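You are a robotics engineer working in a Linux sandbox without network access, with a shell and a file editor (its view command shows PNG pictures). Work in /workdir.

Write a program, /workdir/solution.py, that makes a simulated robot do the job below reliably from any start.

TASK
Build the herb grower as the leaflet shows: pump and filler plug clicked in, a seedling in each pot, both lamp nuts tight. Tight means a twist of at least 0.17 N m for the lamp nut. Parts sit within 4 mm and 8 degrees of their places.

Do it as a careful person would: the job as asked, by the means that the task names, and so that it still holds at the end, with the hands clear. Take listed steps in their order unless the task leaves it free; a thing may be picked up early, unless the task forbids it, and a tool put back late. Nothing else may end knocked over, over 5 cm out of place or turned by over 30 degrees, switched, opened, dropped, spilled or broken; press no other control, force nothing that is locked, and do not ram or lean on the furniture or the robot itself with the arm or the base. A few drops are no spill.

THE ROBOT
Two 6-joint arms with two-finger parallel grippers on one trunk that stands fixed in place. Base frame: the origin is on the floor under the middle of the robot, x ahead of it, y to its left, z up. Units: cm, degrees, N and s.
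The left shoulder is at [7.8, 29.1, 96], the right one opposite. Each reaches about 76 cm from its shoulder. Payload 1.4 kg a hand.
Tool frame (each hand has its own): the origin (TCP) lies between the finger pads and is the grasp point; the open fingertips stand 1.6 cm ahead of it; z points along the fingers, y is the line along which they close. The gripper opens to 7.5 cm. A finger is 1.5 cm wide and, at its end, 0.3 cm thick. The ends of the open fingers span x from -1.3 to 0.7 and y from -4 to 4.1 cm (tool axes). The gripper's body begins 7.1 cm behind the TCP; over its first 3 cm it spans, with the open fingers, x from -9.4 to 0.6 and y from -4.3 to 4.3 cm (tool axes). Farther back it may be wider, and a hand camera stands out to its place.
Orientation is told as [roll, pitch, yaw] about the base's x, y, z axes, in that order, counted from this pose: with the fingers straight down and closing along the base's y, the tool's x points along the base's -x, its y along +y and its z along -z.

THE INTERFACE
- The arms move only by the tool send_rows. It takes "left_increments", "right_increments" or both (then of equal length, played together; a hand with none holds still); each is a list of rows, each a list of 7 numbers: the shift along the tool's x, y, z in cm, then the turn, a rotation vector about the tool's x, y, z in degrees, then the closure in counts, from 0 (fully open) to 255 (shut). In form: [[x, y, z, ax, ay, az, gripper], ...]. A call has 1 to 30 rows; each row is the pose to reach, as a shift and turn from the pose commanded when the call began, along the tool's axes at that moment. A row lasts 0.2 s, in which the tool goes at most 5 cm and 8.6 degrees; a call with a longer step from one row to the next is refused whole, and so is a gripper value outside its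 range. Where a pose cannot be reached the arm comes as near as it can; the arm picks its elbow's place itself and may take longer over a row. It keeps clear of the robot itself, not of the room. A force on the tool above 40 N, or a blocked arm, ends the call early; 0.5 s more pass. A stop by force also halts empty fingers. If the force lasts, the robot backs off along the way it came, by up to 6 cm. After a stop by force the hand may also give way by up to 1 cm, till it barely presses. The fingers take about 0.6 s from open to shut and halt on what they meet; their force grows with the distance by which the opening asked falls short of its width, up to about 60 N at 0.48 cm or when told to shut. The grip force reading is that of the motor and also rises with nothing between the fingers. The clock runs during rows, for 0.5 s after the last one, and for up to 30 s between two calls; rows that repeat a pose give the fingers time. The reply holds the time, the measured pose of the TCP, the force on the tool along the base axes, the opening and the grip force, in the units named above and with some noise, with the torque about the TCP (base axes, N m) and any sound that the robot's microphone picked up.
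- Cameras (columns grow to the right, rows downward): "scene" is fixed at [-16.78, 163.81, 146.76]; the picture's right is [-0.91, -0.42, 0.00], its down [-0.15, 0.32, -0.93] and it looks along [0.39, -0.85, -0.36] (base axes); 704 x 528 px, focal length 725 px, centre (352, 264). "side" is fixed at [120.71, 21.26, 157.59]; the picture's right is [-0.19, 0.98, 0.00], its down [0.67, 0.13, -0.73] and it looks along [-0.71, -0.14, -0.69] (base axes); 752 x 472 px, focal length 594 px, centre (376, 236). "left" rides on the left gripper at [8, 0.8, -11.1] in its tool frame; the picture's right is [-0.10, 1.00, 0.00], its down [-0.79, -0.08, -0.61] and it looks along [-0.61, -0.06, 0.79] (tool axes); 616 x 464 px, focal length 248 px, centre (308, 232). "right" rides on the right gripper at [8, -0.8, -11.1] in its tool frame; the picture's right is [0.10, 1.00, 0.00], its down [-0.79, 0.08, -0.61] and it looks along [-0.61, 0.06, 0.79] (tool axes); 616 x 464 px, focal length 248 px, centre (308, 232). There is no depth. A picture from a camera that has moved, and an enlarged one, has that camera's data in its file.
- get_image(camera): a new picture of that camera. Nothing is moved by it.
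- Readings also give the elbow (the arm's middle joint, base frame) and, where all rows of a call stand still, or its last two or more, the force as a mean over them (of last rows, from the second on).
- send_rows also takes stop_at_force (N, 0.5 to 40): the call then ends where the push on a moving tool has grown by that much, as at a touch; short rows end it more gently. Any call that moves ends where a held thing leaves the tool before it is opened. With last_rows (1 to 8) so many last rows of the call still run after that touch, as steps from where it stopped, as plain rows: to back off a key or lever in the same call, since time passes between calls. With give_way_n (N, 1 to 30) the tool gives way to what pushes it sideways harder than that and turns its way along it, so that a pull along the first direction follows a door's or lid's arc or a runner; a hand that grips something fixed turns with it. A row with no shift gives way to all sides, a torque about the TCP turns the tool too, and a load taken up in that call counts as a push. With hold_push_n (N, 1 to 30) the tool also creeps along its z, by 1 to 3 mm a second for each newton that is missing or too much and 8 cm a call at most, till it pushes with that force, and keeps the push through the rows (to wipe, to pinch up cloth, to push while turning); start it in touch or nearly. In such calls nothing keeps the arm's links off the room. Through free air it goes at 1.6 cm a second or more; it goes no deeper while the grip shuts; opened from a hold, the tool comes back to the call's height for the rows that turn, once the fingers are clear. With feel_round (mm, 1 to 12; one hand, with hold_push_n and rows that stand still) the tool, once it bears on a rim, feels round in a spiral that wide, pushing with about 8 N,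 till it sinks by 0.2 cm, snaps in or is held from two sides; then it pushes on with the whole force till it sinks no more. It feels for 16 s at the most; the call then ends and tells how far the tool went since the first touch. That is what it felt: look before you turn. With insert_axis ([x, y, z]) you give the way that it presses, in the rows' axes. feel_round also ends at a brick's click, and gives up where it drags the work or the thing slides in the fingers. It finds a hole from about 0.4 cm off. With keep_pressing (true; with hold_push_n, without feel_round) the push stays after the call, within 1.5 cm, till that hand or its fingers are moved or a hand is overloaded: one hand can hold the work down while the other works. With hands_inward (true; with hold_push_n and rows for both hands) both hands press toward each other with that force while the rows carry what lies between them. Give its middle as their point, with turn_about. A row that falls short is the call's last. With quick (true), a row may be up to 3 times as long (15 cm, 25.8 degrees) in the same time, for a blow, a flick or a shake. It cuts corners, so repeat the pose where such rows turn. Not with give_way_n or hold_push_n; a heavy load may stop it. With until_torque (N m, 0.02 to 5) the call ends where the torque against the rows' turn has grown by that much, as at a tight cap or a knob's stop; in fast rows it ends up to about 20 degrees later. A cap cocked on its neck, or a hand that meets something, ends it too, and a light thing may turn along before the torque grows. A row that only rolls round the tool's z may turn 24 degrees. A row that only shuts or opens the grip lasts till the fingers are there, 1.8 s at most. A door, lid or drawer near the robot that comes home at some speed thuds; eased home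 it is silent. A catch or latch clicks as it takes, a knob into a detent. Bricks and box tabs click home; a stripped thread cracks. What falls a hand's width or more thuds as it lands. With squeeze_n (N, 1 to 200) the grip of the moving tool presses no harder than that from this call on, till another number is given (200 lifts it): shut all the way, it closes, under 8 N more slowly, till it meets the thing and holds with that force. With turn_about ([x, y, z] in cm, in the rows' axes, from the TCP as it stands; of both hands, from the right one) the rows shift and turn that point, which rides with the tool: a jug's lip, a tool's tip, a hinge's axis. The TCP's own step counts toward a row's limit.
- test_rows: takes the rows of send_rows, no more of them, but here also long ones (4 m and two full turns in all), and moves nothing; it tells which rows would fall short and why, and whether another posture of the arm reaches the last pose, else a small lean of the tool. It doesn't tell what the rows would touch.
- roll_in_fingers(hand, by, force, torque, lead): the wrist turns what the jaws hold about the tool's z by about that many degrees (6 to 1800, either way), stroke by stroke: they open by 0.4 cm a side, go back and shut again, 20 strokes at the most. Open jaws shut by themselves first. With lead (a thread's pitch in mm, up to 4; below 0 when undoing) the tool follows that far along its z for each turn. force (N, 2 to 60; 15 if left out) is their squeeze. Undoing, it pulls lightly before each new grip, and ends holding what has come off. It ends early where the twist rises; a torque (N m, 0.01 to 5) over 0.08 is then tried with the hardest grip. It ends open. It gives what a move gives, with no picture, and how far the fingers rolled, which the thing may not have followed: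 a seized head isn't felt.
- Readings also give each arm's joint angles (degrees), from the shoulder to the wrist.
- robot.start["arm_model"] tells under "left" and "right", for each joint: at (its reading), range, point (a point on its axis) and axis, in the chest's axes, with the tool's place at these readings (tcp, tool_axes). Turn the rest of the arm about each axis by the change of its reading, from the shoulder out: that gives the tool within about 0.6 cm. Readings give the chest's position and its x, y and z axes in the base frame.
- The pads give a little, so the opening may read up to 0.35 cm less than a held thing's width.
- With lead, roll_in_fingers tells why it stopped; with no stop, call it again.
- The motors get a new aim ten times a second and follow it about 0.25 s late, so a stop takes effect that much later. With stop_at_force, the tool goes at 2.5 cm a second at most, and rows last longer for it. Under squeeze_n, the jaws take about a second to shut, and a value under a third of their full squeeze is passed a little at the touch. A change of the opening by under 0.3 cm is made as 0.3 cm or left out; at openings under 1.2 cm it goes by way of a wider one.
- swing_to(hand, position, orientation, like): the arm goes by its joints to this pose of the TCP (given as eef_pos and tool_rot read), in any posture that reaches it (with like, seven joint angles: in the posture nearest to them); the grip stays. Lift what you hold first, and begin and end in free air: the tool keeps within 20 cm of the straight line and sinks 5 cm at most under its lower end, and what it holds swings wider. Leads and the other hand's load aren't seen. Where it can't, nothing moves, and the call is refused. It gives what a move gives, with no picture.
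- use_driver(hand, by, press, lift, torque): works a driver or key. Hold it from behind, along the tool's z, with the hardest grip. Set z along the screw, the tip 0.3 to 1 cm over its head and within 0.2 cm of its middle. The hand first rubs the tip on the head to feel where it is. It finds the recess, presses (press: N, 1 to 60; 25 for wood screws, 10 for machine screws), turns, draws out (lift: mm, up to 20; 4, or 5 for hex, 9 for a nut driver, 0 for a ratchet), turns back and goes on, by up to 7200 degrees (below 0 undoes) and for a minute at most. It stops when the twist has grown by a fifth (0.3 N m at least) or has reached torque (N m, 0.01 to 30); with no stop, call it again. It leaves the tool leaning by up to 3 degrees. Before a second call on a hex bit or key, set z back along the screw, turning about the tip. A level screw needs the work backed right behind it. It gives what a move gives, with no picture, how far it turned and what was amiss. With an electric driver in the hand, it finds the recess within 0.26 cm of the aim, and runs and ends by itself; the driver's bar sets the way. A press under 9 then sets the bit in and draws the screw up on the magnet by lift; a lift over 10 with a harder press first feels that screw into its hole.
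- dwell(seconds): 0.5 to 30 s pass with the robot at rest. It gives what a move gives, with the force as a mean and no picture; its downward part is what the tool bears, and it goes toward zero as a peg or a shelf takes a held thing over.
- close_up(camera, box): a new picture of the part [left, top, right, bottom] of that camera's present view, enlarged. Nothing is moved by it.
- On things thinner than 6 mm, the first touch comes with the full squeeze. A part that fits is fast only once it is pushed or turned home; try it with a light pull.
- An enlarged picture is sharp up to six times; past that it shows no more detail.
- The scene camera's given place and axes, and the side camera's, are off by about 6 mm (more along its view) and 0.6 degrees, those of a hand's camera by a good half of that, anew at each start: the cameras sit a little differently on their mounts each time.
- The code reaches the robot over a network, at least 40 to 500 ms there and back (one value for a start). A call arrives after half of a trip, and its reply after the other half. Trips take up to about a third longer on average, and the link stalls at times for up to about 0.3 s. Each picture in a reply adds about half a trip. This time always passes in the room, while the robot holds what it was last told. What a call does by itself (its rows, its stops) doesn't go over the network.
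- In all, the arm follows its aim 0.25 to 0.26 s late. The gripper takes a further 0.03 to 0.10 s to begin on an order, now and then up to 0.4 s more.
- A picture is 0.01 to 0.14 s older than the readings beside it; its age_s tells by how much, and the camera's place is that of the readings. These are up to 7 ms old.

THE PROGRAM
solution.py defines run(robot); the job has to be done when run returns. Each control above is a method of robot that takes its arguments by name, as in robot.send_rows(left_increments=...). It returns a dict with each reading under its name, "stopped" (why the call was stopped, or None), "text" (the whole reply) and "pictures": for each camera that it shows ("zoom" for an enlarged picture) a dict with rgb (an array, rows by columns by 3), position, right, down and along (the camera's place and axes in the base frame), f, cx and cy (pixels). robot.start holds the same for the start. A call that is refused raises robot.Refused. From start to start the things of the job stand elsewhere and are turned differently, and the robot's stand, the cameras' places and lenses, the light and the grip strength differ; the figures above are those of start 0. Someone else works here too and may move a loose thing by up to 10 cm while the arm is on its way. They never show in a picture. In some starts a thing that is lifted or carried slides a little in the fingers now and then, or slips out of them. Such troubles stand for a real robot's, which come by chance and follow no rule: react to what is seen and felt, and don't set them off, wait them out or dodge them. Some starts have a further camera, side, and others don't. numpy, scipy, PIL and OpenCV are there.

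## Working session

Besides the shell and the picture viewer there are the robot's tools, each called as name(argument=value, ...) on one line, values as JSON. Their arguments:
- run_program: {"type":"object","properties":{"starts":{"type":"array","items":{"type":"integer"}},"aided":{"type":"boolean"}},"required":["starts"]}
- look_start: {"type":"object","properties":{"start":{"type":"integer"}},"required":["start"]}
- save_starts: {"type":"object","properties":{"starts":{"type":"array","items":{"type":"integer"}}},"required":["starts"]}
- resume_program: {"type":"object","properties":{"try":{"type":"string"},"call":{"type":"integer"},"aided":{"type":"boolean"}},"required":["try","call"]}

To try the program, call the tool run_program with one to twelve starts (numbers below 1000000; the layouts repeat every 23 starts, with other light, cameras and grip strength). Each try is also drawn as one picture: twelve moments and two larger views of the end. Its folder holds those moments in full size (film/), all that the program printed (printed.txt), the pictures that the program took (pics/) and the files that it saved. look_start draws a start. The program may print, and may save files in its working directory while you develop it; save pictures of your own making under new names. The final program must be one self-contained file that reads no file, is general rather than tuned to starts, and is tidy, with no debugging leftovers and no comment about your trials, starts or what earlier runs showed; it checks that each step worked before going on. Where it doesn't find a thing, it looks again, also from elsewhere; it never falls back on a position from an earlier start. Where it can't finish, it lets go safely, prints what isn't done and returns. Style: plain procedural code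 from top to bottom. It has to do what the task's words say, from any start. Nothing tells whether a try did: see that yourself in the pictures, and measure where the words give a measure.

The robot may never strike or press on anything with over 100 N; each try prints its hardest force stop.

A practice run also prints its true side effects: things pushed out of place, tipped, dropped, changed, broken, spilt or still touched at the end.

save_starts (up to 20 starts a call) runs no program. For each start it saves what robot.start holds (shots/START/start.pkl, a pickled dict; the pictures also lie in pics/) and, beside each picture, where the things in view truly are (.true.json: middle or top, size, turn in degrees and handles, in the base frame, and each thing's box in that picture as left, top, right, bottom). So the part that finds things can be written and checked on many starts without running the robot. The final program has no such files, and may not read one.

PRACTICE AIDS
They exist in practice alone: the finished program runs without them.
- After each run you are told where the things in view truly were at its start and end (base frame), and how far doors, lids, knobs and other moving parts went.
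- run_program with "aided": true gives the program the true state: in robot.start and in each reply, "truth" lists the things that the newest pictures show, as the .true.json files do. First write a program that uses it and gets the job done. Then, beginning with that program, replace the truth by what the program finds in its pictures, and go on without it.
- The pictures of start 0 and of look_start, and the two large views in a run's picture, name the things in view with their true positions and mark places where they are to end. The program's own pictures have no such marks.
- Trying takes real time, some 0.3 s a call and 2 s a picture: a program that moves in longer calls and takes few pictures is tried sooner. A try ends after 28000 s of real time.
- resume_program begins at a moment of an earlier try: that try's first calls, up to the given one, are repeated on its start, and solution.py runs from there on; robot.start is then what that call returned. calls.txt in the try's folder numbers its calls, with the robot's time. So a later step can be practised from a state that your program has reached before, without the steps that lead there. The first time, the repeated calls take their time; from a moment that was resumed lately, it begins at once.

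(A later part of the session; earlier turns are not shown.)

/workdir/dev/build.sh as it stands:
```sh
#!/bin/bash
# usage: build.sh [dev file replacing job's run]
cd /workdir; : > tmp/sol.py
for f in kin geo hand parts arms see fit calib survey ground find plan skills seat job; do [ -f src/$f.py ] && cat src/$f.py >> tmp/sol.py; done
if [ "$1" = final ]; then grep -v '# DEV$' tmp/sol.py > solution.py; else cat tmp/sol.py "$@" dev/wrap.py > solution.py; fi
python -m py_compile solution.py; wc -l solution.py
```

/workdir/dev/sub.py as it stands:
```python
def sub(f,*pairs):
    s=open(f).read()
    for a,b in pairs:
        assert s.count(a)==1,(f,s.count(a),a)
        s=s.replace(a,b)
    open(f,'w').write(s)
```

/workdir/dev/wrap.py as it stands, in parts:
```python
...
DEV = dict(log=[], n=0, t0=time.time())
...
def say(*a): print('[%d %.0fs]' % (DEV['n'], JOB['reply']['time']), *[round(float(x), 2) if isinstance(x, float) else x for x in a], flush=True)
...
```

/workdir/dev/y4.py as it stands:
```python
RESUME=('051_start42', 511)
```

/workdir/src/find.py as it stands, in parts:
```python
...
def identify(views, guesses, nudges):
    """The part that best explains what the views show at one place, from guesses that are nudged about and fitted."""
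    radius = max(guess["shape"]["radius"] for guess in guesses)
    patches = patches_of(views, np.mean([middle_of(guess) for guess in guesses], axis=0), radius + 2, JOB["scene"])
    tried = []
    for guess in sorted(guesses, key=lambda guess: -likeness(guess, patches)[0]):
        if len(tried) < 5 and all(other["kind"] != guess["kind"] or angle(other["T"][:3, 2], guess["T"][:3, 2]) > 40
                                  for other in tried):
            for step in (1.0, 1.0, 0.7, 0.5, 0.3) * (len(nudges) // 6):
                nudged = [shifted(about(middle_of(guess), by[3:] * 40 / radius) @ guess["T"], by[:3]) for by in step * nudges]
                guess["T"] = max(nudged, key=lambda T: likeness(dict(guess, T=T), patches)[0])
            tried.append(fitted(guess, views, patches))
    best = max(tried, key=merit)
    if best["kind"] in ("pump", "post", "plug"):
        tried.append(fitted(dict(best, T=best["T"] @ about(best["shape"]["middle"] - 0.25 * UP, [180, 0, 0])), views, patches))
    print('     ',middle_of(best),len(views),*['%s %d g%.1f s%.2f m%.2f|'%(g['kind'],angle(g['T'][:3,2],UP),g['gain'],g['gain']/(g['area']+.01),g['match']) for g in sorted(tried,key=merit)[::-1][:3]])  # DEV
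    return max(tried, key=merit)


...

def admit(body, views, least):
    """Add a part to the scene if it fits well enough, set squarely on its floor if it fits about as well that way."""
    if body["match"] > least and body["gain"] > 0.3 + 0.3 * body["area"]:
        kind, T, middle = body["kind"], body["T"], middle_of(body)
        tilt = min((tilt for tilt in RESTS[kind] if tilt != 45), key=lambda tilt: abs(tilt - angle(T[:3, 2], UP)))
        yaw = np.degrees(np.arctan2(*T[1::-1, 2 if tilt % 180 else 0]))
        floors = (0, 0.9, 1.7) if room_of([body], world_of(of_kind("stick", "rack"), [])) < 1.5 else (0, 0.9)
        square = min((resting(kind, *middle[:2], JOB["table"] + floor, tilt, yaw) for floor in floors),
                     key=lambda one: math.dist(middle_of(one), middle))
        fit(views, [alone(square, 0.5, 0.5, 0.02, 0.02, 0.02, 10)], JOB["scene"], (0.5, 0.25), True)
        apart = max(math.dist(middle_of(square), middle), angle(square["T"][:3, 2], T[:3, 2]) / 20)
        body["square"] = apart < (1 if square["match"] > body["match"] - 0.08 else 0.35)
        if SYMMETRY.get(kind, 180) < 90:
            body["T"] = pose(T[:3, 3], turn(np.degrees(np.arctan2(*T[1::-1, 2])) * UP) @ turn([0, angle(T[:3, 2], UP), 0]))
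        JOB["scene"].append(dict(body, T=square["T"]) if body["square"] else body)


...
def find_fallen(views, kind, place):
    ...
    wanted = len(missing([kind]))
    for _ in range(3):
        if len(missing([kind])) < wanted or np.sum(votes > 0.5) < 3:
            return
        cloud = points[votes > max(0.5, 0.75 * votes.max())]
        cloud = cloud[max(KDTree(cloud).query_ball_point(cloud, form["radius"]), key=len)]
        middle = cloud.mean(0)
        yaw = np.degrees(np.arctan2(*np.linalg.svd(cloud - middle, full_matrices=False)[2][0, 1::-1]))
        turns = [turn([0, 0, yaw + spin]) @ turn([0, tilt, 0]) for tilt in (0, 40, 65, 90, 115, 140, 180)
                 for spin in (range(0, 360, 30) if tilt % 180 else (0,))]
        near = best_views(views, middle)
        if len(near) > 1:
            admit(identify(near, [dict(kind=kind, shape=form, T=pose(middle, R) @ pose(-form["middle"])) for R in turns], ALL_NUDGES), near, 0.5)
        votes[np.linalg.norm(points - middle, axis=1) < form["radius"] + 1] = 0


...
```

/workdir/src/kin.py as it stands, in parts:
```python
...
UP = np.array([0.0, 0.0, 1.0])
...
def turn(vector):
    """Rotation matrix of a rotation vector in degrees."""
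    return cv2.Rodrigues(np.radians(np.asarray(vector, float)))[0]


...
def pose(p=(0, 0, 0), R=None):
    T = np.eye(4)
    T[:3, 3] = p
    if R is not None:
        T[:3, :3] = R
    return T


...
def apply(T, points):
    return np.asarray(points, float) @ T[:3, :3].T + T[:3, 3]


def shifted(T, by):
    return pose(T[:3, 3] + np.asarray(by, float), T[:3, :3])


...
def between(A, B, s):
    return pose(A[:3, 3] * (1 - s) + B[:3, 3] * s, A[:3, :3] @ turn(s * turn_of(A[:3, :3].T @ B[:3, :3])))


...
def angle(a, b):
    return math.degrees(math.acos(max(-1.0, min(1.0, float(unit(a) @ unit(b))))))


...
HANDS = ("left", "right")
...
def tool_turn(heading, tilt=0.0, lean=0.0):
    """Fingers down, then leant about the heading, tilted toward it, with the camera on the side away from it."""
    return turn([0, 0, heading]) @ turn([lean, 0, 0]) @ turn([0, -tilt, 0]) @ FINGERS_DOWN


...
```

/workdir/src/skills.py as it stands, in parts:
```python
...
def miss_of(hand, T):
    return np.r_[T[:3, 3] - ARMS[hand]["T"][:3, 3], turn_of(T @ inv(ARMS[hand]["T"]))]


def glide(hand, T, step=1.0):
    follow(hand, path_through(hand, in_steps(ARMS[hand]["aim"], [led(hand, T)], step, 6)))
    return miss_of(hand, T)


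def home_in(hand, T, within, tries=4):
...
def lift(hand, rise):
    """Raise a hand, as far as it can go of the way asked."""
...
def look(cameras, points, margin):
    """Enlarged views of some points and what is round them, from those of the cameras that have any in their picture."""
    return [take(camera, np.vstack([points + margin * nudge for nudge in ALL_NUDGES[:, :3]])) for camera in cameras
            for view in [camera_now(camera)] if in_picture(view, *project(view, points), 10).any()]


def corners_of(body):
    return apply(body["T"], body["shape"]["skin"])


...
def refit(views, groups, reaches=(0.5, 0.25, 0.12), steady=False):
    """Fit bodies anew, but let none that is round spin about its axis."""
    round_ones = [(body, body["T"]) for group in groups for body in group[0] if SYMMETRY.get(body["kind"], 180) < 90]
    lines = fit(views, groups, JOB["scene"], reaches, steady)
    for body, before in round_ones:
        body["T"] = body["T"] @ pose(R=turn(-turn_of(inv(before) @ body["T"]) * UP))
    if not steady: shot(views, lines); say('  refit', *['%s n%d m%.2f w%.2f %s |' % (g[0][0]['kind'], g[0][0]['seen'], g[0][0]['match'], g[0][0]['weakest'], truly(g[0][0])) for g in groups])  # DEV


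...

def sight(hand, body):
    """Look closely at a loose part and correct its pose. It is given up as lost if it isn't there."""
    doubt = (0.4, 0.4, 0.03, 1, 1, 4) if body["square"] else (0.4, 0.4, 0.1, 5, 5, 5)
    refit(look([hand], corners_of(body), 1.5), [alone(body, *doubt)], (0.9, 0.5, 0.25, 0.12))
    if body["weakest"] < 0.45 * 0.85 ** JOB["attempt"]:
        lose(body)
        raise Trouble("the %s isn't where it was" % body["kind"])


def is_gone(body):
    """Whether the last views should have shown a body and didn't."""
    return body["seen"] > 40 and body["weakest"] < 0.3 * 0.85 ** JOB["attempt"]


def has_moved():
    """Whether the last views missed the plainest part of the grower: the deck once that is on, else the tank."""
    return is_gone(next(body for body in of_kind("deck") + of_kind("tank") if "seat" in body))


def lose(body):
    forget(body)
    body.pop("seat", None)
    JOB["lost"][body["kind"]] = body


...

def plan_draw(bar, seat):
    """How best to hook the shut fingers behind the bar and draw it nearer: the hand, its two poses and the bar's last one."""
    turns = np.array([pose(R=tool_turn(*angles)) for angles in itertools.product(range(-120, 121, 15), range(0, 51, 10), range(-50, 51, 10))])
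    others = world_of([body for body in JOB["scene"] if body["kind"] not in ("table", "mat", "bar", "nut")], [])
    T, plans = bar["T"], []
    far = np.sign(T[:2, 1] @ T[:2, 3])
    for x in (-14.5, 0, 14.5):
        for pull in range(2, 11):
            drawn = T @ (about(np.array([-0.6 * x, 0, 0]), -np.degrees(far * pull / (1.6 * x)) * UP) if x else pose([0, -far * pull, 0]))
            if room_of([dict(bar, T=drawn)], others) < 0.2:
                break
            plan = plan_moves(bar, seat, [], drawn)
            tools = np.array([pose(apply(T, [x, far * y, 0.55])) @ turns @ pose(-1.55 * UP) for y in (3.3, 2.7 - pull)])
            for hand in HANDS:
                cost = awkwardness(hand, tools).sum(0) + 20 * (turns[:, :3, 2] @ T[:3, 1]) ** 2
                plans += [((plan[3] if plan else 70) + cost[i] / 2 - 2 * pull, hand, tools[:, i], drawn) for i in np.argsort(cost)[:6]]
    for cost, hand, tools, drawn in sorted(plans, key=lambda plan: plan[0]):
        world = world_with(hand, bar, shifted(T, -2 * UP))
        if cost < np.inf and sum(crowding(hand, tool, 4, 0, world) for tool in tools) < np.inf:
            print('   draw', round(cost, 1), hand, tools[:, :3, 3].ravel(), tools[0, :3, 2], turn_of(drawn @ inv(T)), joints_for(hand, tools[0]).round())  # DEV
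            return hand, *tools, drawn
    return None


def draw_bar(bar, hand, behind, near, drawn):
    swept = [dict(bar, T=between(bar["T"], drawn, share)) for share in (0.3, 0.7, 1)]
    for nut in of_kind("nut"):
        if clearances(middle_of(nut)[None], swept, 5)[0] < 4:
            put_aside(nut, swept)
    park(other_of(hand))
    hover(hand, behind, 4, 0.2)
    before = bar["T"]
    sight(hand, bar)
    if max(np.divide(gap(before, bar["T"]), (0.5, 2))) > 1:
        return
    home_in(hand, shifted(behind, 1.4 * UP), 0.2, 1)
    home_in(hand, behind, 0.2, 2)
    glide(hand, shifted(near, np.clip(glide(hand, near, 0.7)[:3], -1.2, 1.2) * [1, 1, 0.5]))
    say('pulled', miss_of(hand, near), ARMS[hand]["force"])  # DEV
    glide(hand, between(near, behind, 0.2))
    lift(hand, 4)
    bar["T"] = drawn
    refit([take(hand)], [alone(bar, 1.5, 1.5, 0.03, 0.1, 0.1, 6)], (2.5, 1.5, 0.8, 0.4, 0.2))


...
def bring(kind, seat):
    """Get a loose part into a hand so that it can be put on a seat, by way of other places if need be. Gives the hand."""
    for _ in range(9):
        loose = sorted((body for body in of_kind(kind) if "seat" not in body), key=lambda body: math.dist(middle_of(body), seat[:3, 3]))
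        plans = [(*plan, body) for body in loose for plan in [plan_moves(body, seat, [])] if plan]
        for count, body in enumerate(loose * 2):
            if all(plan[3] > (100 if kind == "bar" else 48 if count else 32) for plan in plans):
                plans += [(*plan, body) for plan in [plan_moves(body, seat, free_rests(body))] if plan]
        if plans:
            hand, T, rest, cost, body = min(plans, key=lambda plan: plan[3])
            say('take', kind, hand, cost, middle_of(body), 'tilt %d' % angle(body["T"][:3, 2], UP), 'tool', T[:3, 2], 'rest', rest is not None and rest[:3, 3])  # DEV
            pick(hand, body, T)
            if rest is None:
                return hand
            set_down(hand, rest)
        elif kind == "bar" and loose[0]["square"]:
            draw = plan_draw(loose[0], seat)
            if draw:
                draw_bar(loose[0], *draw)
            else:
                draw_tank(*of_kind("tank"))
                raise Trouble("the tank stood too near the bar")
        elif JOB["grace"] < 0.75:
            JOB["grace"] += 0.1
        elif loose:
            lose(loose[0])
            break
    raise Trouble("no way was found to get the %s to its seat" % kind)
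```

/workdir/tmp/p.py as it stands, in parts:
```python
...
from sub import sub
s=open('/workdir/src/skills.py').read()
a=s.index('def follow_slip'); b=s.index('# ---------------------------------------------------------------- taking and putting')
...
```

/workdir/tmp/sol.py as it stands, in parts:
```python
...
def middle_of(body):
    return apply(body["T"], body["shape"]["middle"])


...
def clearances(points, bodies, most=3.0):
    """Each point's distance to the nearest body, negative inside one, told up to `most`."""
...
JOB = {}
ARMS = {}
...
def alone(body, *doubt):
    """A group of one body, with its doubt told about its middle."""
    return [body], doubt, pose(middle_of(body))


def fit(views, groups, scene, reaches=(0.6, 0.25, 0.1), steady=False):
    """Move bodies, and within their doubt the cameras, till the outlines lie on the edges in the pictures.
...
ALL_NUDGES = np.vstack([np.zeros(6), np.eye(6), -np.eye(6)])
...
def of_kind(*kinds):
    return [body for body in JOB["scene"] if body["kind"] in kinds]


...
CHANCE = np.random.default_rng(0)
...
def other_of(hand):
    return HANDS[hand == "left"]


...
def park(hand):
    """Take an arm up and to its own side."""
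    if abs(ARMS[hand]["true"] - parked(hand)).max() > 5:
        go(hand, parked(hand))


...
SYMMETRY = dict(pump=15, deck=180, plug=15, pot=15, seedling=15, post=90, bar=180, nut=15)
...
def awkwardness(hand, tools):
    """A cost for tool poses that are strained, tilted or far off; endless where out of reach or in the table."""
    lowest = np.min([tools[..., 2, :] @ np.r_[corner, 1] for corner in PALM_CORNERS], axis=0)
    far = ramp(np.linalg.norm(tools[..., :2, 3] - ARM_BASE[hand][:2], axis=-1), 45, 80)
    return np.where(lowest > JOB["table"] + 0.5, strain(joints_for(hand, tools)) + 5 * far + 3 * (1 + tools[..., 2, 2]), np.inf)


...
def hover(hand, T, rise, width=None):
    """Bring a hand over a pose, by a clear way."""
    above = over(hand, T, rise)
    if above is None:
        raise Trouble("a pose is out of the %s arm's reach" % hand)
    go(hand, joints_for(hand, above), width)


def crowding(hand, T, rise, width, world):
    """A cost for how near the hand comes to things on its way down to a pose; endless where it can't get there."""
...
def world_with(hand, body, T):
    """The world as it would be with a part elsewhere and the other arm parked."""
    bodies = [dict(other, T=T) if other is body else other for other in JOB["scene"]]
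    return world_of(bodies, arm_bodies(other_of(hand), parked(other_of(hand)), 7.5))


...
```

View /workdir/tmp/g.png

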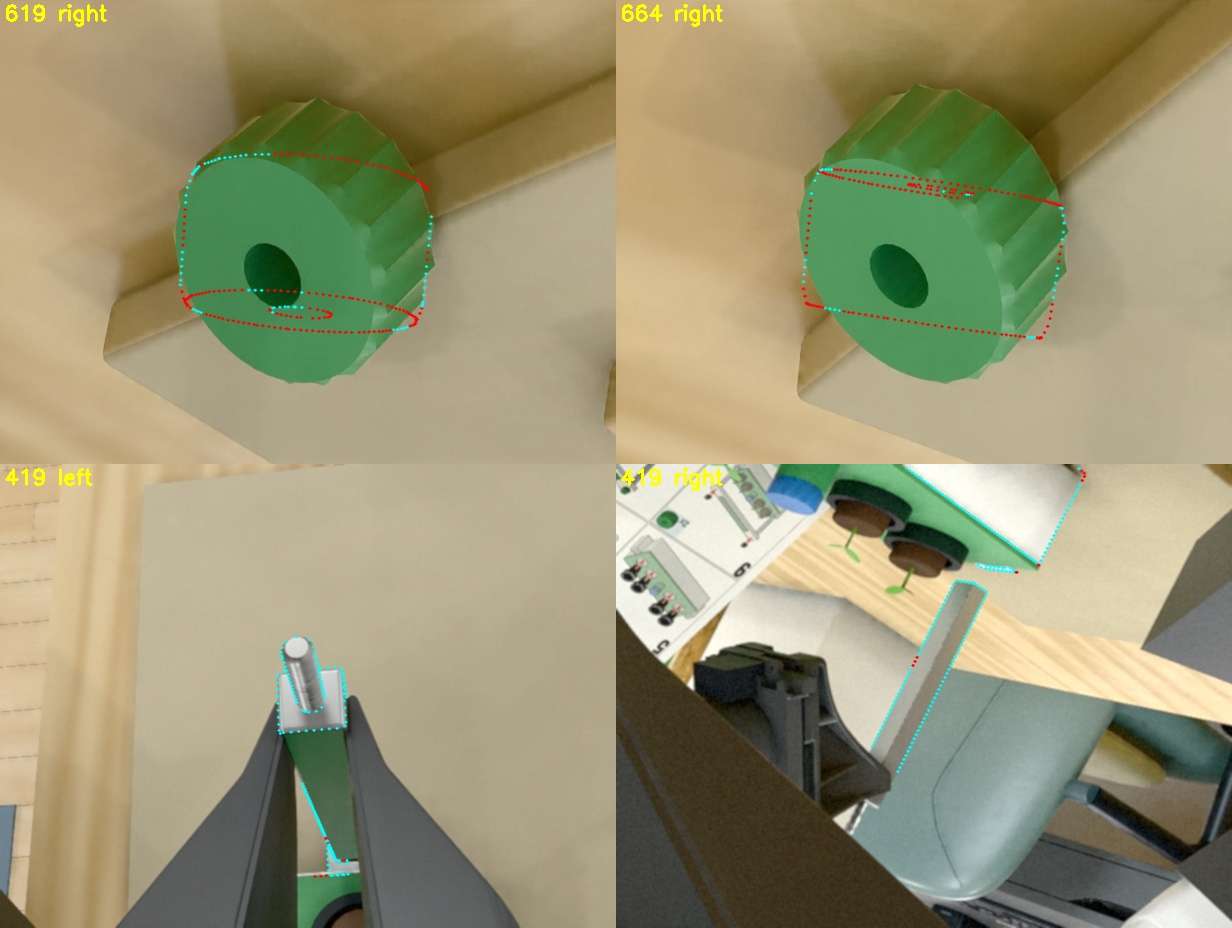

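```bash
cd /workdir/dev && python - <<'E'
from sub import sub
sub('/workdir/src/skills.py',('''    """Whether the last views missed the plainest part of the grower: the deck once that is on, else the tank."""
    return is_gone(next(body for body in of_kind("deck") + of_kind("tank") if "seat" in body))
''','''    """Whether the last views missed the plainest part of the grower, which is the deck once that is on, and hardly found the tank."""
    tank = of_kind("tank")[0]
    return is_gone(next((deck for deck in of_kind("deck") if "seat" in deck), tank)) and (tank["seen"] < 60 or tank["weakest"] < 0.7)
'''),('''def plan_draw(bar, seat):
    """How best to hook the shut fingers behind the bar and draw it nearer: the hand, its two poses and the bar's last one."""
    turns = np.array([pose(R=tool_turn(*angles)) for angles in itertools.product(range(-120, 121, 15), range(0, 51, 10), range(-50, 51, 10))])
''','''# ---------------------------------------------------------------- getting at parts that lie awkwardly

# Tool poses that put the shut fingertips on the origin.
HOOKS = np.array([pose(R=tool_turn(*angles)) @ pose(-1.55 * UP)
                  for angles in itertools.product(range(-120, 121, 15), range(0, 51, 10), range(-50, 51, 10))])


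def drag(hand, behind, beyond):
    """Lower the shut fingers behind a part and move them across, taking it along."""
    home_in(hand, shifted(behind, 1.4 * UP), 0.2, 1)
    home_in(hand, behind, 0.2, 2)
    glide(hand, shifted(beyond, np.clip(glide(hand, beyond, 0.7)[:3], -1.2, 1.2) * [1, 1, 0.5]))
    say('pulled', miss_of(hand, beyond), ARMS[hand]["force"])  # DEV
    glide(hand, between(beyond, behind, 0.2))
    lift(hand, 4)


def nudge(body):
    """Push a part a little way toward free room on the table, so that it comes to lie otherwise."""
    middle, plans = middle_of(body), []
    middle[2] = max(middle[2], JOB["mat"] + 0.55)
    others = [other for other in JOB["scene"] if other is not body and other["kind"] not in ("table", "mat")]
    for way in (turn(heading * UP)[0] for heading in range(0, 360, 30)):
        back = ((corners_of(body) - middle) @ way).min()
        room = clearances(corners_of(body) + 2.5 * way, others, 4).min()
        if room > 0.3 and clearances(np.r_[(middle + 10 * way)[:2], JOB["table"]][None], of_kind("table"))[0] < 0.1:
            tools = np.array([pose(middle + (back + by) * way) @ HOOKS for by in (-1.4, 1.6)])
            for hand in HANDS:
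                cost = awkwardness(hand, tools).sum(0) + 20 * (HOOKS[:, :3, 2] @ way) ** 2 + CHANCE.uniform(0, 10) - 3 * room
                plans += [(cost[i], hand, tools[:, i]) for i in np.argsort(cost)[:6]]
    for cost, hand, tools in sorted(plans, key=lambda plan: plan[0]):
        world = world_with(hand, body, shifted(body["T"], -10 * UP))
        if cost < np.inf and sum(crowding(hand, tool, 4, 0, world) for tool in tools) < np.inf:
            say('nudge', hand, cost, tools[:, :3, 3].ravel(), tools[0, :3, 2])  # DEV
            park(other_of(hand))
            hover(hand, tools[0], 4, 0.2)
            drag(hand, *tools)
            return


def plan_draw(bar, seat):
    """How best to hook the shut fingers behind the bar and draw it nearer: the hand, its two poses and the bar's last one."""
'''),('''pose(apply(T, [x, far * y, 0.55])) @ turns @ pose(-1.55 * UP) for y''','''pose(apply(T, [x, far * y, 0.55])) @ HOOKS for y'''),
('20 * (turns[:, :3, 2] @ T[:3, 1]) ** 2','20 * (HOOKS[:, :3, 2] @ T[:3, 1]) ** 2'),
('''    home_in(hand, shifted(behind, 1.4 * UP), 0.2, 1)
    home_in(hand, behind, 0.2, 2)
    glide(hand, shifted(near, np.clip(glide(hand, near, 0.7)[:3], -1.2, 1.2) * [1, 1, 0.5]))
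    say('pulled', miss_of(hand, near), ARMS[hand]["force"])  # DEV
    glide(hand, between(near, behind, 0.2))
    lift(hand, 4)
    bar["T"] = drawn
''','''    drag(hand, behind, near)
    bar["T"] = drawn
'''),('''        elif loose:
            lose(loose[0])
''','''        elif loose:
            if JOB["attempt"]:
                nudge(loose[0])
            lose(loose[0])
'''),('points + margin * nudge for nudge in ALL_NUDGES','points + margin * way for way in ALL_NUDGES'))
E
cd /workdir; ls runs/060_start112 | grep state_6; echo "RESUME=('060_start112', 629)" > dev/y4.py; dev/build.sh dev/y4.py
```

```text
state_613.pkl
state_619.pkl
state_629.pkl
state_638.pkl
state_651.pkl
state_679.pkl
state_697.pkl
2613 solution.py
```

resume_program(try="060_start112", call=629, aided=true)

```text
start 112: the program ran to its end; ended at 1524 s after 188 calls; force stops 0; side effects: none; picture: runs/061_start112/film.png
truly, at the start (base frame, cm): grower tank middle [52.0, 2.5, 77.9], turned -90.0 degrees; pot deck middle [64.5, 29.5, 76.4], turned -90.0 degrees; grow pot middle [47.1, 50.7, 76.1], turned -122.0 degrees; seedling plug middle [37.0, -36.3, 77.3], turned -39.0 degrees; grow pot middle [51.0, 36.6, 77.0], turned -116.0 degrees; seedling plug middle [52.5, -42.1, 77.3], turned -109.0 degrees; grow pot middle [47.6, 24.1, 77.0], turned 178.0 degrees; seedling plug middle [53.5, -19.5, 78.2], turned -54.0 degrees; grow pot middle [34.9, 13.4, 75.8], turned -91.0 degrees; seedling plug middle [58.6, -44.7, 77.3], turned 123.0 degrees; lamp post middle [60.6, -27.5, 76.4], turned -90.0 degrees; lamp post middle [60.6, -34.0, 76.4], turned -90.0 degrees; lamp bar middle [66.8, -5.0, 75.7], turned -90.0 degrees; water pump middle [51.3, 43.1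, 76.2], turned 17.0 degrees; filler plug middle [37.9, 32.5, 75.2], turned 101.0 degrees; lamp nut middle [41.2, -27.3, 75.5], turned 163.0 degrees
truly, at the end (base frame, cm): grower tank middle [52.0, 2.5, 77.9], turned -90.0 degrees; pot deck middle [51.9, 2.6, 81.7], turned -90.0 degrees; grow pot middle [52.0, 7.7, 80.2], turned 167.0 degrees; seedling plug middle [52.0, 13.3, 81.8], turned -36.0 degrees; grow pot middle [51.9, -2.6, 80.2], turned 167.0 degrees; seedling plug middle [52.0, 7.7, 81.8], turned -10.0 degrees; grow pot middle [51.9, -8.0, 80.2], turned 166.0 degrees; seedling plug middle [51.9, -2.6, 81.8], turned -37.0 degrees; grow pot middle [52.0, 13.3, 80.2], turned -36.0 degrees; seedling plug middle [51.9, -8.1, 81.8], turned -159.0 degrees; lamp post middle [52.0, 17.7, 85.9], turned 175.0 degrees; lamp post middle [52.0, -12.7, 85.9], turned -95.0 degrees; lamp bar middle [52.1, 2.5, 93.1], turned -90.0 degrees; water pump middle [52.0, 2.5, 77.9], turned 110.0 degrees; filler plug middle [51.9, 2.6, 83.6], turned -179.0 degrees; lamp nut middle [52.0, 17.7, 94.2], turned -147.0 degrees
real 543 s, cpu 54 s, 536 MB
```

```bash
cd /workdir; grep -E "TROUBLE|take|looked|nudge|pulled|nut .* g|END|Done|done|Error" runs/061_start112/log.txt | cut -c1-170 | head -32
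```

```text
      [ 66.71 -40.07  74.83] 4 nut 118 g4.4 s0.90 m0.78| nut 118 g4.4 s0.90 m0.78| nut 62 g4.4 s0.89 m0.77|
[638 1165s] looked 4 missing [] nut err [ 14.71 -57.77 -19.37] tilt 118.5/0
[638 1165s] nudge right -4.86 [ 63.93 -40.65  76.56  66.53 -39.15  76.56] [ 0.37 -0.45 -0.81]
[645 1184s] pulled [ 0.08  0.78 -0.32  1.37  0.3   2.08] [-2.5 -1.7  1.7]
[647 1187s] TROUBLE no way was found to get the nut to its seat
      [ 68.43 -39.89  75.06] 4 nut 26 g4.3 s0.87 m0.71| nut 61 g4.0 s0.85 m0.77| nut 106 g4.0 s0.89 m0.73|
      [ 68.5  -39.89  74.85] 4 nut 61 g4.0 s0.84 m0.78| nut 26 g4.2 s0.84 m0.72| nut 106 g3.9 s0.87 m0.76|
[656 1197s] looked 4 missing [] nut err [ 16.5  -57.59 -19.35] tilt 61.2/0
[656 1197s] take nut right 33.12 [ 68.5  -39.89  74.85] tilt 61 tool [ 0.6  -0.09 -0.79] rest [41.93 -2.86 74.74]
[659 1206s] TROUBLE the nut isn't where it was
      [ 68.48 -39.85  75.14] 4 nut 58 g4.2 s0.85 m0.77| nut 58 g4.1 s0.81 m0.79| nut 108 g4.1 s0.88 m0.78|
[668 1218s] looked 4 missing [] nut err [ 16.48 -57.55 -19.06] tilt 58.0/0
[668 1218s] take nut right 32.36 [ 68.48 -39.85  75.14] tilt 58 tool [ 0.63 -0.06 -0.78] rest [42.93 -6.26 74.74]
[671 1228s] TROUBLE the nut isn't where it was
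      [ 68.43 -39.93  75.18] 4 nut 20 g4.0 s0.78 m0.70| nut 61 g4.0 s0.84 m0.68| nut 122 g3.9 s0.80 m0.63|
      [ 68.42 -39.93  75.18] 4 nut 20 g4.0 s0.78 m0.69| nut 62 g3.9 s0.80 m0.69| nut 120 g3.9 s0.81 m0.67|
[681 1244s] looked 4 missing [] nut err [ 16.42 -57.63 -19.02] tilt 20.4/0
[681 1244s] take nut right 34.99 [ 68.42 -39.93  75.18] tilt 20 tool [ 0.54 -0.11 -0.83] rest False
[693 1262s] TROUBLE the fingers missed the nut
      [ 68.87 -40.55  75.02] 4 nut 89 g2.6 s0.68 m0.84| nut 90 g2.6 s0.67 m0.85| nut 89 g2.6 s0.68 m0.82|
[703 1274s] looked 4 missing [] nut err [ 16.85 -58.25 -19.11] tilt 90.0/0
[703 1274s] take nut right 48.85 [ 68.85 -40.55  75.09] tilt 89 tool [ 0.47  0.28 -0.84] rest [41.83 10.03 75.99]
[723 1308s] take nut right 17.93 [41.   10.51 75.99] tilt 90 tool [ 0.64 -0.12 -0.76] rest False
Done: the grower is built, with its nuts twisted to 0.49 and 0.59 N m.
[815 1523s] END 0
```

```bash
cd /workdir/dev && python - <<'E'
from sub import sub
sub('/workdir/src/skills.py',('''    others = [other for other in JOB["scene"] if other is not body and other["kind"] not in ("table", "mat")]
    for way in''','''    floors = ("table", "mat") if corners_of(body)[:, 2].min() > JOB["mat"] - 0.4 else ("table",)
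    others = [other for other in JOB["scene"] if other is not body and other["kind"] not in floors]
    for way in'''),
('''    refit(look([hand], corners_of(body), 1.5), [alone(body, *doubt)], (0.9, 0.5, 0.25, 0.12))
    if body["weakest"] < 0.45 * 0.85 ** JOB["attempt"]:
''','''    middle, views = middle_of(body), look([hand], corners_of(body), 1.5)
    refit(views, [alone(body, *doubt)], (0.9, 0.5, 0.25, 0.12))
    if body["weakest"] < 0.45 and SYMMETRY[body["kind"]] < 90:
        try_tilts(body, middle, views)
    if body["weakest"] < 0.45 * 0.85 ** JOB["attempt"]:
'''),
('''def sight(hand, body):''','''def try_tilts(body, middle, views):
    """Fit a round part with its axis pointing every way, and take the best fit if it is a good one."""
    guesses = [dict(body, T=pose(middle, turn(yaw * UP) @ turn([0, tilt, 0])) @ pose(-body["shape"]["middle"]))
               for tilt in range(20, 180, 35) for yaw in range(0, 360, 45)]
    for guess in guesses:
        fit(views, [alone(guess, 0.4, 0.4, 0.2, 20, 20, 20)], [other for other in JOB["scene"] if other is not body],
            (0.9, 0.7, 0.5, 0.25, 0.12), True)
    best = max(guesses, key=lambda guess: guess["weakest"])
    say('tilts', *['%d %.2f %.2f |' % (angle(g["T"][:3, 2], UP), g["match"], g["weakest"]) for g in sorted(guesses, key=lambda g: -g["weakest"])[:8]])  # DEV
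    if best["weakest"] > 0.65:
        body.update(best, T=unspun(best["T"]), square=False)


def sight(hand, body):'''))
sub('/workdir/src/find.py',('''            body["T"] = pose(T[:3, 3], turn(np.degrees(np.arctan2(*T[1::-1, 2])) * UP) @ turn([0, angle(T[:3, 2], UP), 0]))
''','''            body["T"] = unspun(T)
'''),('''def admit(body, views, least):''','''def unspun(T):
    """A round part's pose, turned about its axis till its y axis is level."""
    return pose(T[:3, 3], turn(np.degrees(np.arctan2(*T[1::-1, 2])) * UP) @ turn([0, angle(T[:3, 2], UP), 0]))


def admit(body, views, least):'''))
E
cd /workdir; echo "RESUME=('060_start112', 613)" > dev/y4.py; dev/build.sh dev/y4.py
```

```text
2635 solution.py
```

resume_program(try="060_start112", call=613, aided=true)

```text
start 112: the program ran to its end; ended at 1456 s after 160 calls; force stops 0; side effects: none; picture: runs/062_start112/film.png
truly, at the start (base frame, cm): grower tank middle [52.0, 2.5, 77.9], turned -90.0 degrees; pot deck middle [64.5, 29.5, 76.4], turned -90.0 degrees; grow pot middle [47.1, 50.7, 76.1], turned -122.0 degrees; seedling plug middle [37.0, -36.3, 77.3], turned -39.0 degrees; grow pot middle [51.0, 36.6, 77.0], turned -116.0 degrees; seedling plug middle [52.5, -42.1, 77.3], turned -109.0 degrees; grow pot middle [47.6, 24.1, 77.0], turned 178.0 degrees; seedling plug middle [53.5, -19.5, 78.2], turned -54.0 degrees; grow pot middle [34.9, 13.4, 75.8], turned -91.0 degrees; seedling plug middle [58.6, -44.7, 77.3], turned 123.0 degrees; lamp post middle [60.6, -27.5, 76.4], turned -90.0 degrees; lamp post middle [60.6, -34.0, 76.4], turned -90.0 degrees; lamp bar middle [66.8, -5.0, 75.7], turned -90.0 degrees; water pump middle [51.3, 43.1, 76.2],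 turned 17.0 degrees; filler plug middle [37.9, 32.5, 75.2], turned 101.0 degrees; lamp nut middle [41.2, -27.3, 75.5], turned 163.0 degrees
truly, at the end (base frame, cm): grower tank middle [52.0, 2.5, 77.9], turned -90.0 degrees; pot deck middle [51.9, 2.6, 81.7], turned -90.0 degrees; grow pot middle [52.0, 7.7, 80.2], turned 166.0 degrees; seedling plug middle [52.0, 13.3, 81.8], turned -36.0 degrees; grow pot middle [51.9, -2.6, 80.2], turned 167.0 degrees; seedling plug middle [52.0, 7.7, 81.8], turned -11.0 degrees; grow pot middle [51.8, -8.0, 80.2], turned 166.0 degrees; seedling plug middle [51.9, -2.6, 81.8], turned -37.0 degrees; grow pot middle [52.0, 13.3, 80.2], turned -36.0 degrees; seedling plug middle [51.9, -8.1, 81.8], turned -159.0 degrees; lamp post middle [52.0, 17.7, 85.9], turned 175.0 degrees; lamp post middle [51.9, -12.7, 85.9], turned -95.0 degrees; lamp bar middle [52.1, 2.5, 93.1], turned -90.0 degrees; water pump middle [52.0, 2.5, 77.9], turned 110.0 degrees; filler plug middle [51.9, 2.6, 83.6], turned -179.0 degrees; lamp nut middle [52.0, 17.7, 94.2], turned -147.0 degrees
real 503 s, cpu 76 s, 440 MB
```

```bash
cd /workdir; grep -E "TROUBLE|take|looked|nudge|pulled|tilts|nut .* g|END|Done|done|Error" runs/062_start112/log.txt | cut -c1-170 | head -32
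```

```text
[615 1106s] take nut right 43.57 [ 66.61 -40.04  75.03] tilt 21 tool [ 0.57  0.4  -0.72] rest [41.86 -8.95 75.99]
[619 1144s] tilts 145 0.82 0.61 | 146 0.83 0.60 | 145 0.82 0.60 | 33 0.82 0.59 | 34 0.82 0.59 | 147 0.81 0.58 | 33 0.81 0.58 | 32 0.80 0.57 |
[619 1144s] TROUBLE the nut isn't where it was
      [ 66.69 -40.11  75.05] 4 nut 61 g4.4 s0.87 m0.75| nut 117 g4.4 s0.89 m0.73| nut 117 g4.4 s0.89 m0.73|
[629 1158s] looked 4 missing [] nut err [ 14.69 -57.81 -19.15] tilt 62.0/0
[629 1158s] take nut right 32.6 [ 66.69 -40.11  75.05] tilt 61 tool [ 0.64  0.23 -0.73] rest [ 38.   -49.    73.84]
[632 1168s] tilts 145 0.84 0.60 | 34 0.84 0.60 | 33 0.84 0.59 | 34 0.83 0.59 | 145 0.83 0.58 | 146 0.83 0.58 | 146 0.83 0.58 | 33 0.83 0.58 |
[632 1168s] TROUBLE the nut isn't where it was
      [ 66.7  -40.06  74.91] 4 nut 117 g4.4 s0.90 m0.80| nut 28 g4.4 s0.88 m0.78| nut 60 g4.4 s0.89 m0.77|
[641 1181s] looked 4 missing [] nut err [ 14.7  -57.76 -19.29] tilt 117.8/0
[641 1181s] nudge right 5.97 [ 65.93 -37.4   76.64  65.93 -40.4   76.64] [ 0.5   0.   -0.87]
[647 1199s] pulled [-0.18  0.01 -0.09  0.05  0.2   0.32] [0.8 0.9 0.4]
[649 1202s] TROUBLE no way was found to get the nut to its seat
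      [ 66.89 -41.17  74.5 ] 4 nut 115 g3.9 s0.85 m0.72| nut 117 g3.9 s0.78 m0.71| nut 62 g3.9 s0.83 m0.70|
[658 1212s] looked 4 missing [] nut err [ 14.89 -58.87 -19.7 ] tilt 115.3/0
[658 1212s] nudge right -2.21 [ 66.11 -38.54  76.64  66.11 -41.54  76.64] [ 0.5   0.   -0.87]
[664 1225s] pulled [ 0.01  0.08 -0.03  0.3   0.01 -0.19] [-0.9  0.6  0.9]
[666 1228s] TROUBLE no way was found to get the nut to its seat
      [ 67.   -42.05  74.58] 4 nut 2 g3.7 s0.74 m0.98| nut 115 g3.8 s0.77 m0.74| nut 61 g3.7 s0.76 m0.74|
[675 1237s] looked 4 missing [] nut err [ 15.03 -59.79 -19.75] tilt 0.0/0
[675 1237s] take nut right 18.7 [ 67.03 -42.09  74.45] tilt 0 tool [ 0.6   0.24 -0.77] rest False
Done: the grower is built, with its nuts twisted to 0.49 and 0.43 N m.
[771 1456s] END 0
```

```bash
cd /workdir/dev && python - <<'E'
from sub import sub
sub('/workdir/src/skills.py',('''    if best["weakest"] > 0.65:
''','''    if best["match"] > 0.65 and best["weakest"] > 0.5:
'''))
sub('/workdir/src/find.py',('''        if len(tried) < 5 and all(other["kind"] != guess["kind"] or angle(other["T"][:3, 2], guess["T"][:3, 2]) > 40
                                  for other in tried):
''','''        guess["stance"] = guess["kind"], round(angle(guess["T"][:3, 2], UP))
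        if len(tried) < 5 and sum(other["stance"] == guess["stance"] for other in tried) < 3 and \\
                all(other["kind"] != guess["kind"] or angle(other["T"][:3, 2], guess["T"][:3, 2]) > 40 for other in tried):
'''))
E
cd /workdir; echo "RESUME=('060_start112', 619)" > dev/y4.py; dev/build.sh dev/y4.py
```

```text
2636 solution.py
```

resume_program(try="060_start112", call=619, aided=true)

```text
start 112: the program ran to its end; ended at 1430 s after 137 calls; force stops 0; side effects: none; picture: runs/063_start112/film.png
truly, at the start (base frame, cm): grower tank middle [52.0, 2.5, 77.9], turned -90.0 degrees; pot deck middle [64.5, 29.5, 76.4], turned -90.0 degrees; grow pot middle [47.1, 50.7, 76.1], turned -122.0 degrees; seedling plug middle [37.0, -36.3, 77.3], turned -39.0 degrees; grow pot middle [51.0, 36.6, 77.0], turned -116.0 degrees; seedling plug middle [52.5, -42.1, 77.3], turned -109.0 degrees; grow pot middle [47.6, 24.1, 77.0], turned 178.0 degrees; seedling plug middle [53.5, -19.5, 78.2], turned -54.0 degrees; grow pot middle [34.9, 13.4, 75.8], turned -91.0 degrees; seedling plug middle [58.6, -44.7, 77.3], turned 123.0 degrees; lamp post middle [60.6, -27.5, 76.4], turned -90.0 degrees; lamp post middle [60.6, -34.0, 76.4], turned -90.0 degrees; lamp bar middle [66.8, -5.0, 75.7], turned -90.0 degrees; water pump middle [51.3, 43.1, 76.2], turned 17.0 degrees; filler plug middle [37.9, 32.5, 75.2], turned 101.0 degrees; lamp nut middle [41.2, -27.3, 75.5], turned 163.0 degrees
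truly, at the end (base frame, cm): grower tank middle [52.0, 2.5, 77.9], turned -90.0 degrees; pot deck middle [51.9, 2.6, 81.7], turned -90.0 degrees; grow pot middle [52.0, 7.7, 80.2], turned 167.0 degrees; seedling plug middle [52.0, 13.3, 81.8], turned -36.0 degrees; grow pot middle [51.9, -2.6, 80.2], turned 167.0 degrees; seedling plug middle [52.0, 7.7, 81.8], turned -10.0 degrees; grow pot middle [51.9, -8.0, 80.2], turned 166.0 degrees; seedling plug middle [51.9, -2.6, 81.8], turned -37.0 degrees; grow pot middle [52.0, 13.3, 80.2], turned -36.0 degrees; seedling plug middle [51.9, -8.1, 81.8], turned -159.0 degrees; lamp post middle [52.0, 17.7, 85.9], turned 175.0 degrees; lamp post middle [52.0, -12.7, 85.9], turned -95.0 degrees; lamp bar middle [52.1, 2.5, 93.1], turned -90.0 degrees; filler plug middle [51.9, 2.6, 83.6], turned -179.0 degrees; lamp nut middle [52.0, 17.7, 94.2], turned -147.0 degrees; lamp nut middle [52.0, -12.7, 94.2], turned -144.0 degrees
real 442 s, cpu 40 s, 439 MB
```

```bash
cd /workdir; grep -E "TROUBLE|take|looked|nudge|pulled|tilts|nut .* g|END|Done|done|Error" runs/063_start112/log.txt | cut -c1-170 | head -32
```

```text
      [ 66.73 -40.08  74.97] 4 nut 60 g4.4 s0.87 m0.76| nut 24 g4.4 s0.87 m0.74| nut 117 g4.3 s0.86 m0.75|
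[629 1156s] looked 4 missing [] nut err [ 0.13  0.12 -0.23] tilt 60.1/33
[629 1156s] take nut right 32.62 [ 66.73 -40.08  74.97] tilt 60 tool [ 0.63  0.18 -0.76] rest [ 45.4  -46.12  73.84]
[632 1166s] tilts 146 0.87 0.67 | 33 0.86 0.65 | 33 0.86 0.65 | 146 0.86 0.64 | 33 0.85 0.64 | 145 0.85 0.64 | 33 0.86 0.64 | 146 0.85 0.63 |
[632 1166s] TROUBLE the nut lies otherwise than it seemed to
[633 1166s] nudge right 1.34 [ 65.98 -37.43  76.64  65.98 -40.43  76.64] [ 0.5   0.   -0.87]
[639 1184s] pulled [-0.06 -0.07 -0.1   0.12  0.04  0.21] [-1.5  1.6  0.8]
[641 1186s] TROUBLE no way was found to get the nut to its seat
      [ 66.99 -41.04  74.45] 4 nut 62 g4.1 s0.87 m0.68| nut 63 g4.0 s0.86 m0.65| nut 36 g4.0 s0.83 m0.61|
      [ 66.97 -41.02  74.5 ] 4 nut 62 g4.0 s0.85 m0.63| nut 65 g4.0 s0.87 m0.62| nut 35 g4.0 s0.84 m0.61|
[650 1196s] looked 4 missing [] nut err [-0.03  0.18 -0.1 ] tilt 62.7/0
[650 1196s] take nut right 42.93 [ 66.97 -41.02  74.5 ] tilt 62 tool [ 0.62  0.08 -0.78] rest [ 43.77 -46.97  73.84]
[653 1205s] tilts 1 0.88 0.69 | 1 0.88 0.69 | 1 0.88 0.69 | 178 0.88 0.68 | 1 0.88 0.68 | 178 0.88 0.68 | 1 0.88 0.68 | 178 0.87 0.67 |
[653 1205s] TROUBLE the nut lies otherwise than it seemed to
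[654 1205s] take nut right 25.31 [ 67.   -41.03  74.48] tilt 1 tool [ 0.35 -0.66 -0.66] rest False
Done: the grower is built, with its nuts twisted to 0.49 and 0.56 N m.
[754 1430s] END 0
```

```bash
cd /workdir/dev && python - <<'E'
from sub import sub
sub('/workdir/src/skills.py',('T=unspun(best["T"])','T=unspun(best)'),
('''    guesses = [dict(body, T=pose(middle, turn(yaw * UP) @ turn([0, tilt, 0])) @ pose(-body["shape"]["middle"]))
               for tilt in range(20, 180, 35) for yaw in range(0, 360, 45)]
    for guess in guesses:
        fit(views, [alone(guess, 0.4, 0.4, 0.2, 20, 20, 20)], [other for other in JOB["scene"] if other is not body],
            (0.9, 0.7, 0.5, 0.25, 0.12), True)
''','''    others = [other for other in JOB["scene"] if other is not body]
    guesses = [dict(body, T=tilted(body["shape"], middle, tilt, yaw)) for tilt in range(20, 180, 35) for yaw in range(0, 360, 45)]
    for guess in guesses:
        fit(views, [alone(guess, 0.4, 0.4, 0.2, 20, 20, 20)], others, (0.9, 0.7, 0.5, 0.25, 0.12), True)
'''))
sub('/workdir/src/find.py',('''def unspun(T):
    """A round part's pose, turned about its axis till its y axis is level."""
    return pose(T[:3, 3], turn(np.degrees(np.arctan2(*T[1::-1, 2])) * UP) @ turn([0, angle(T[:3, 2], UP), 0]))
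''','''def tilted(form, middle, tilt, yaw):
    """The pose of a shape with its middle at a point and its axis tilted toward a direction."""
    return pose(middle, turn(yaw * UP) @ turn([0, tilt, 0])) @ pose(-form["middle"])


def unspun(body):
    """A round part's pose, turned about its axis till its y axis is level. A nut's ends are alike, so the upper one is its top."""
    axis = body["T"][:3, 2] * (-1 if body["kind"] == "nut" and body["T"][2, 2] < 0 else 1)
    return tilted(body["shape"], middle_of(body), angle(axis, UP), np.degrees(np.arctan2(axis[1], axis[0])))
'''),('''        if SYMMETRY.get(kind, 180) < 90:
            body["T"] = unspun(T)
''',''),('''        kind, T, middle = body["kind"], body["T"], middle_of(body)
''','''        if is_round(body):
            body["T"] = unspun(body)
        kind, T, middle = body["kind"], body["T"], middle_of(body)
'''),('''def admit(body''','''def is_round(body):
    return SYMMETRY.get(body["kind"], 180) < 90


def admit(body'''),
('''        turns = [turn([0, 0, yaw + spin]) @ turn([0, tilt, 0]) for tilt in (0, 40, 65, 90, 115, 140, 180)
                 for spin in (range(0, 360, 30) if tilt % 180 else (0,))]
''','''        guesses = [dict(kind=kind, shape=form, T=tilted(form, middle, tilt, yaw + spin)) for tilt in (0, 40, 65, 90, 115, 140, 180)
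                   for spin in (range(0, 360, 30) if tilt % 180 else (0,))]
'''),('''identify(near, [dict(kind=kind, shape=form, T=pose(middle, R) @ pose(-form["middle"])) for R in turns], ALL_NUDGES)''','identify(near, guesses, ALL_NUDGES)'))
sub('/workdir/src/skills.py',('if SYMMETRY.get(body["kind"], 180) < 90]','if is_round(body)]'),('and SYMMETRY[body["kind"]] < 90:','and is_round(body):'))
E
cd /workdir; dev/build.sh final; awk 'length>136{print FNR": "$0}' solution.py; dev/build.sh; cp -r src tmp/src_bak10
```

```text
2531 solution.py
1488:                 clearances(points, [one for one in JOB["scene"] if one is not body and one["kind"] not in ("table", floor)], 1.6).min() > 1.5:
1929:             drawn = T @ (about(np.array([-0.6 * x, 0, 0]), -np.degrees(far * pull / (1.6 * x)) * UP) if x else pose([0, -far * pull, 0]))
2525:         print("Done: the grower is built, with its nuts twisted to %s N m." % " and ".join("%.2f" % nut["twist"] for nut in of_kind("nut")))
2644 solution.py
```

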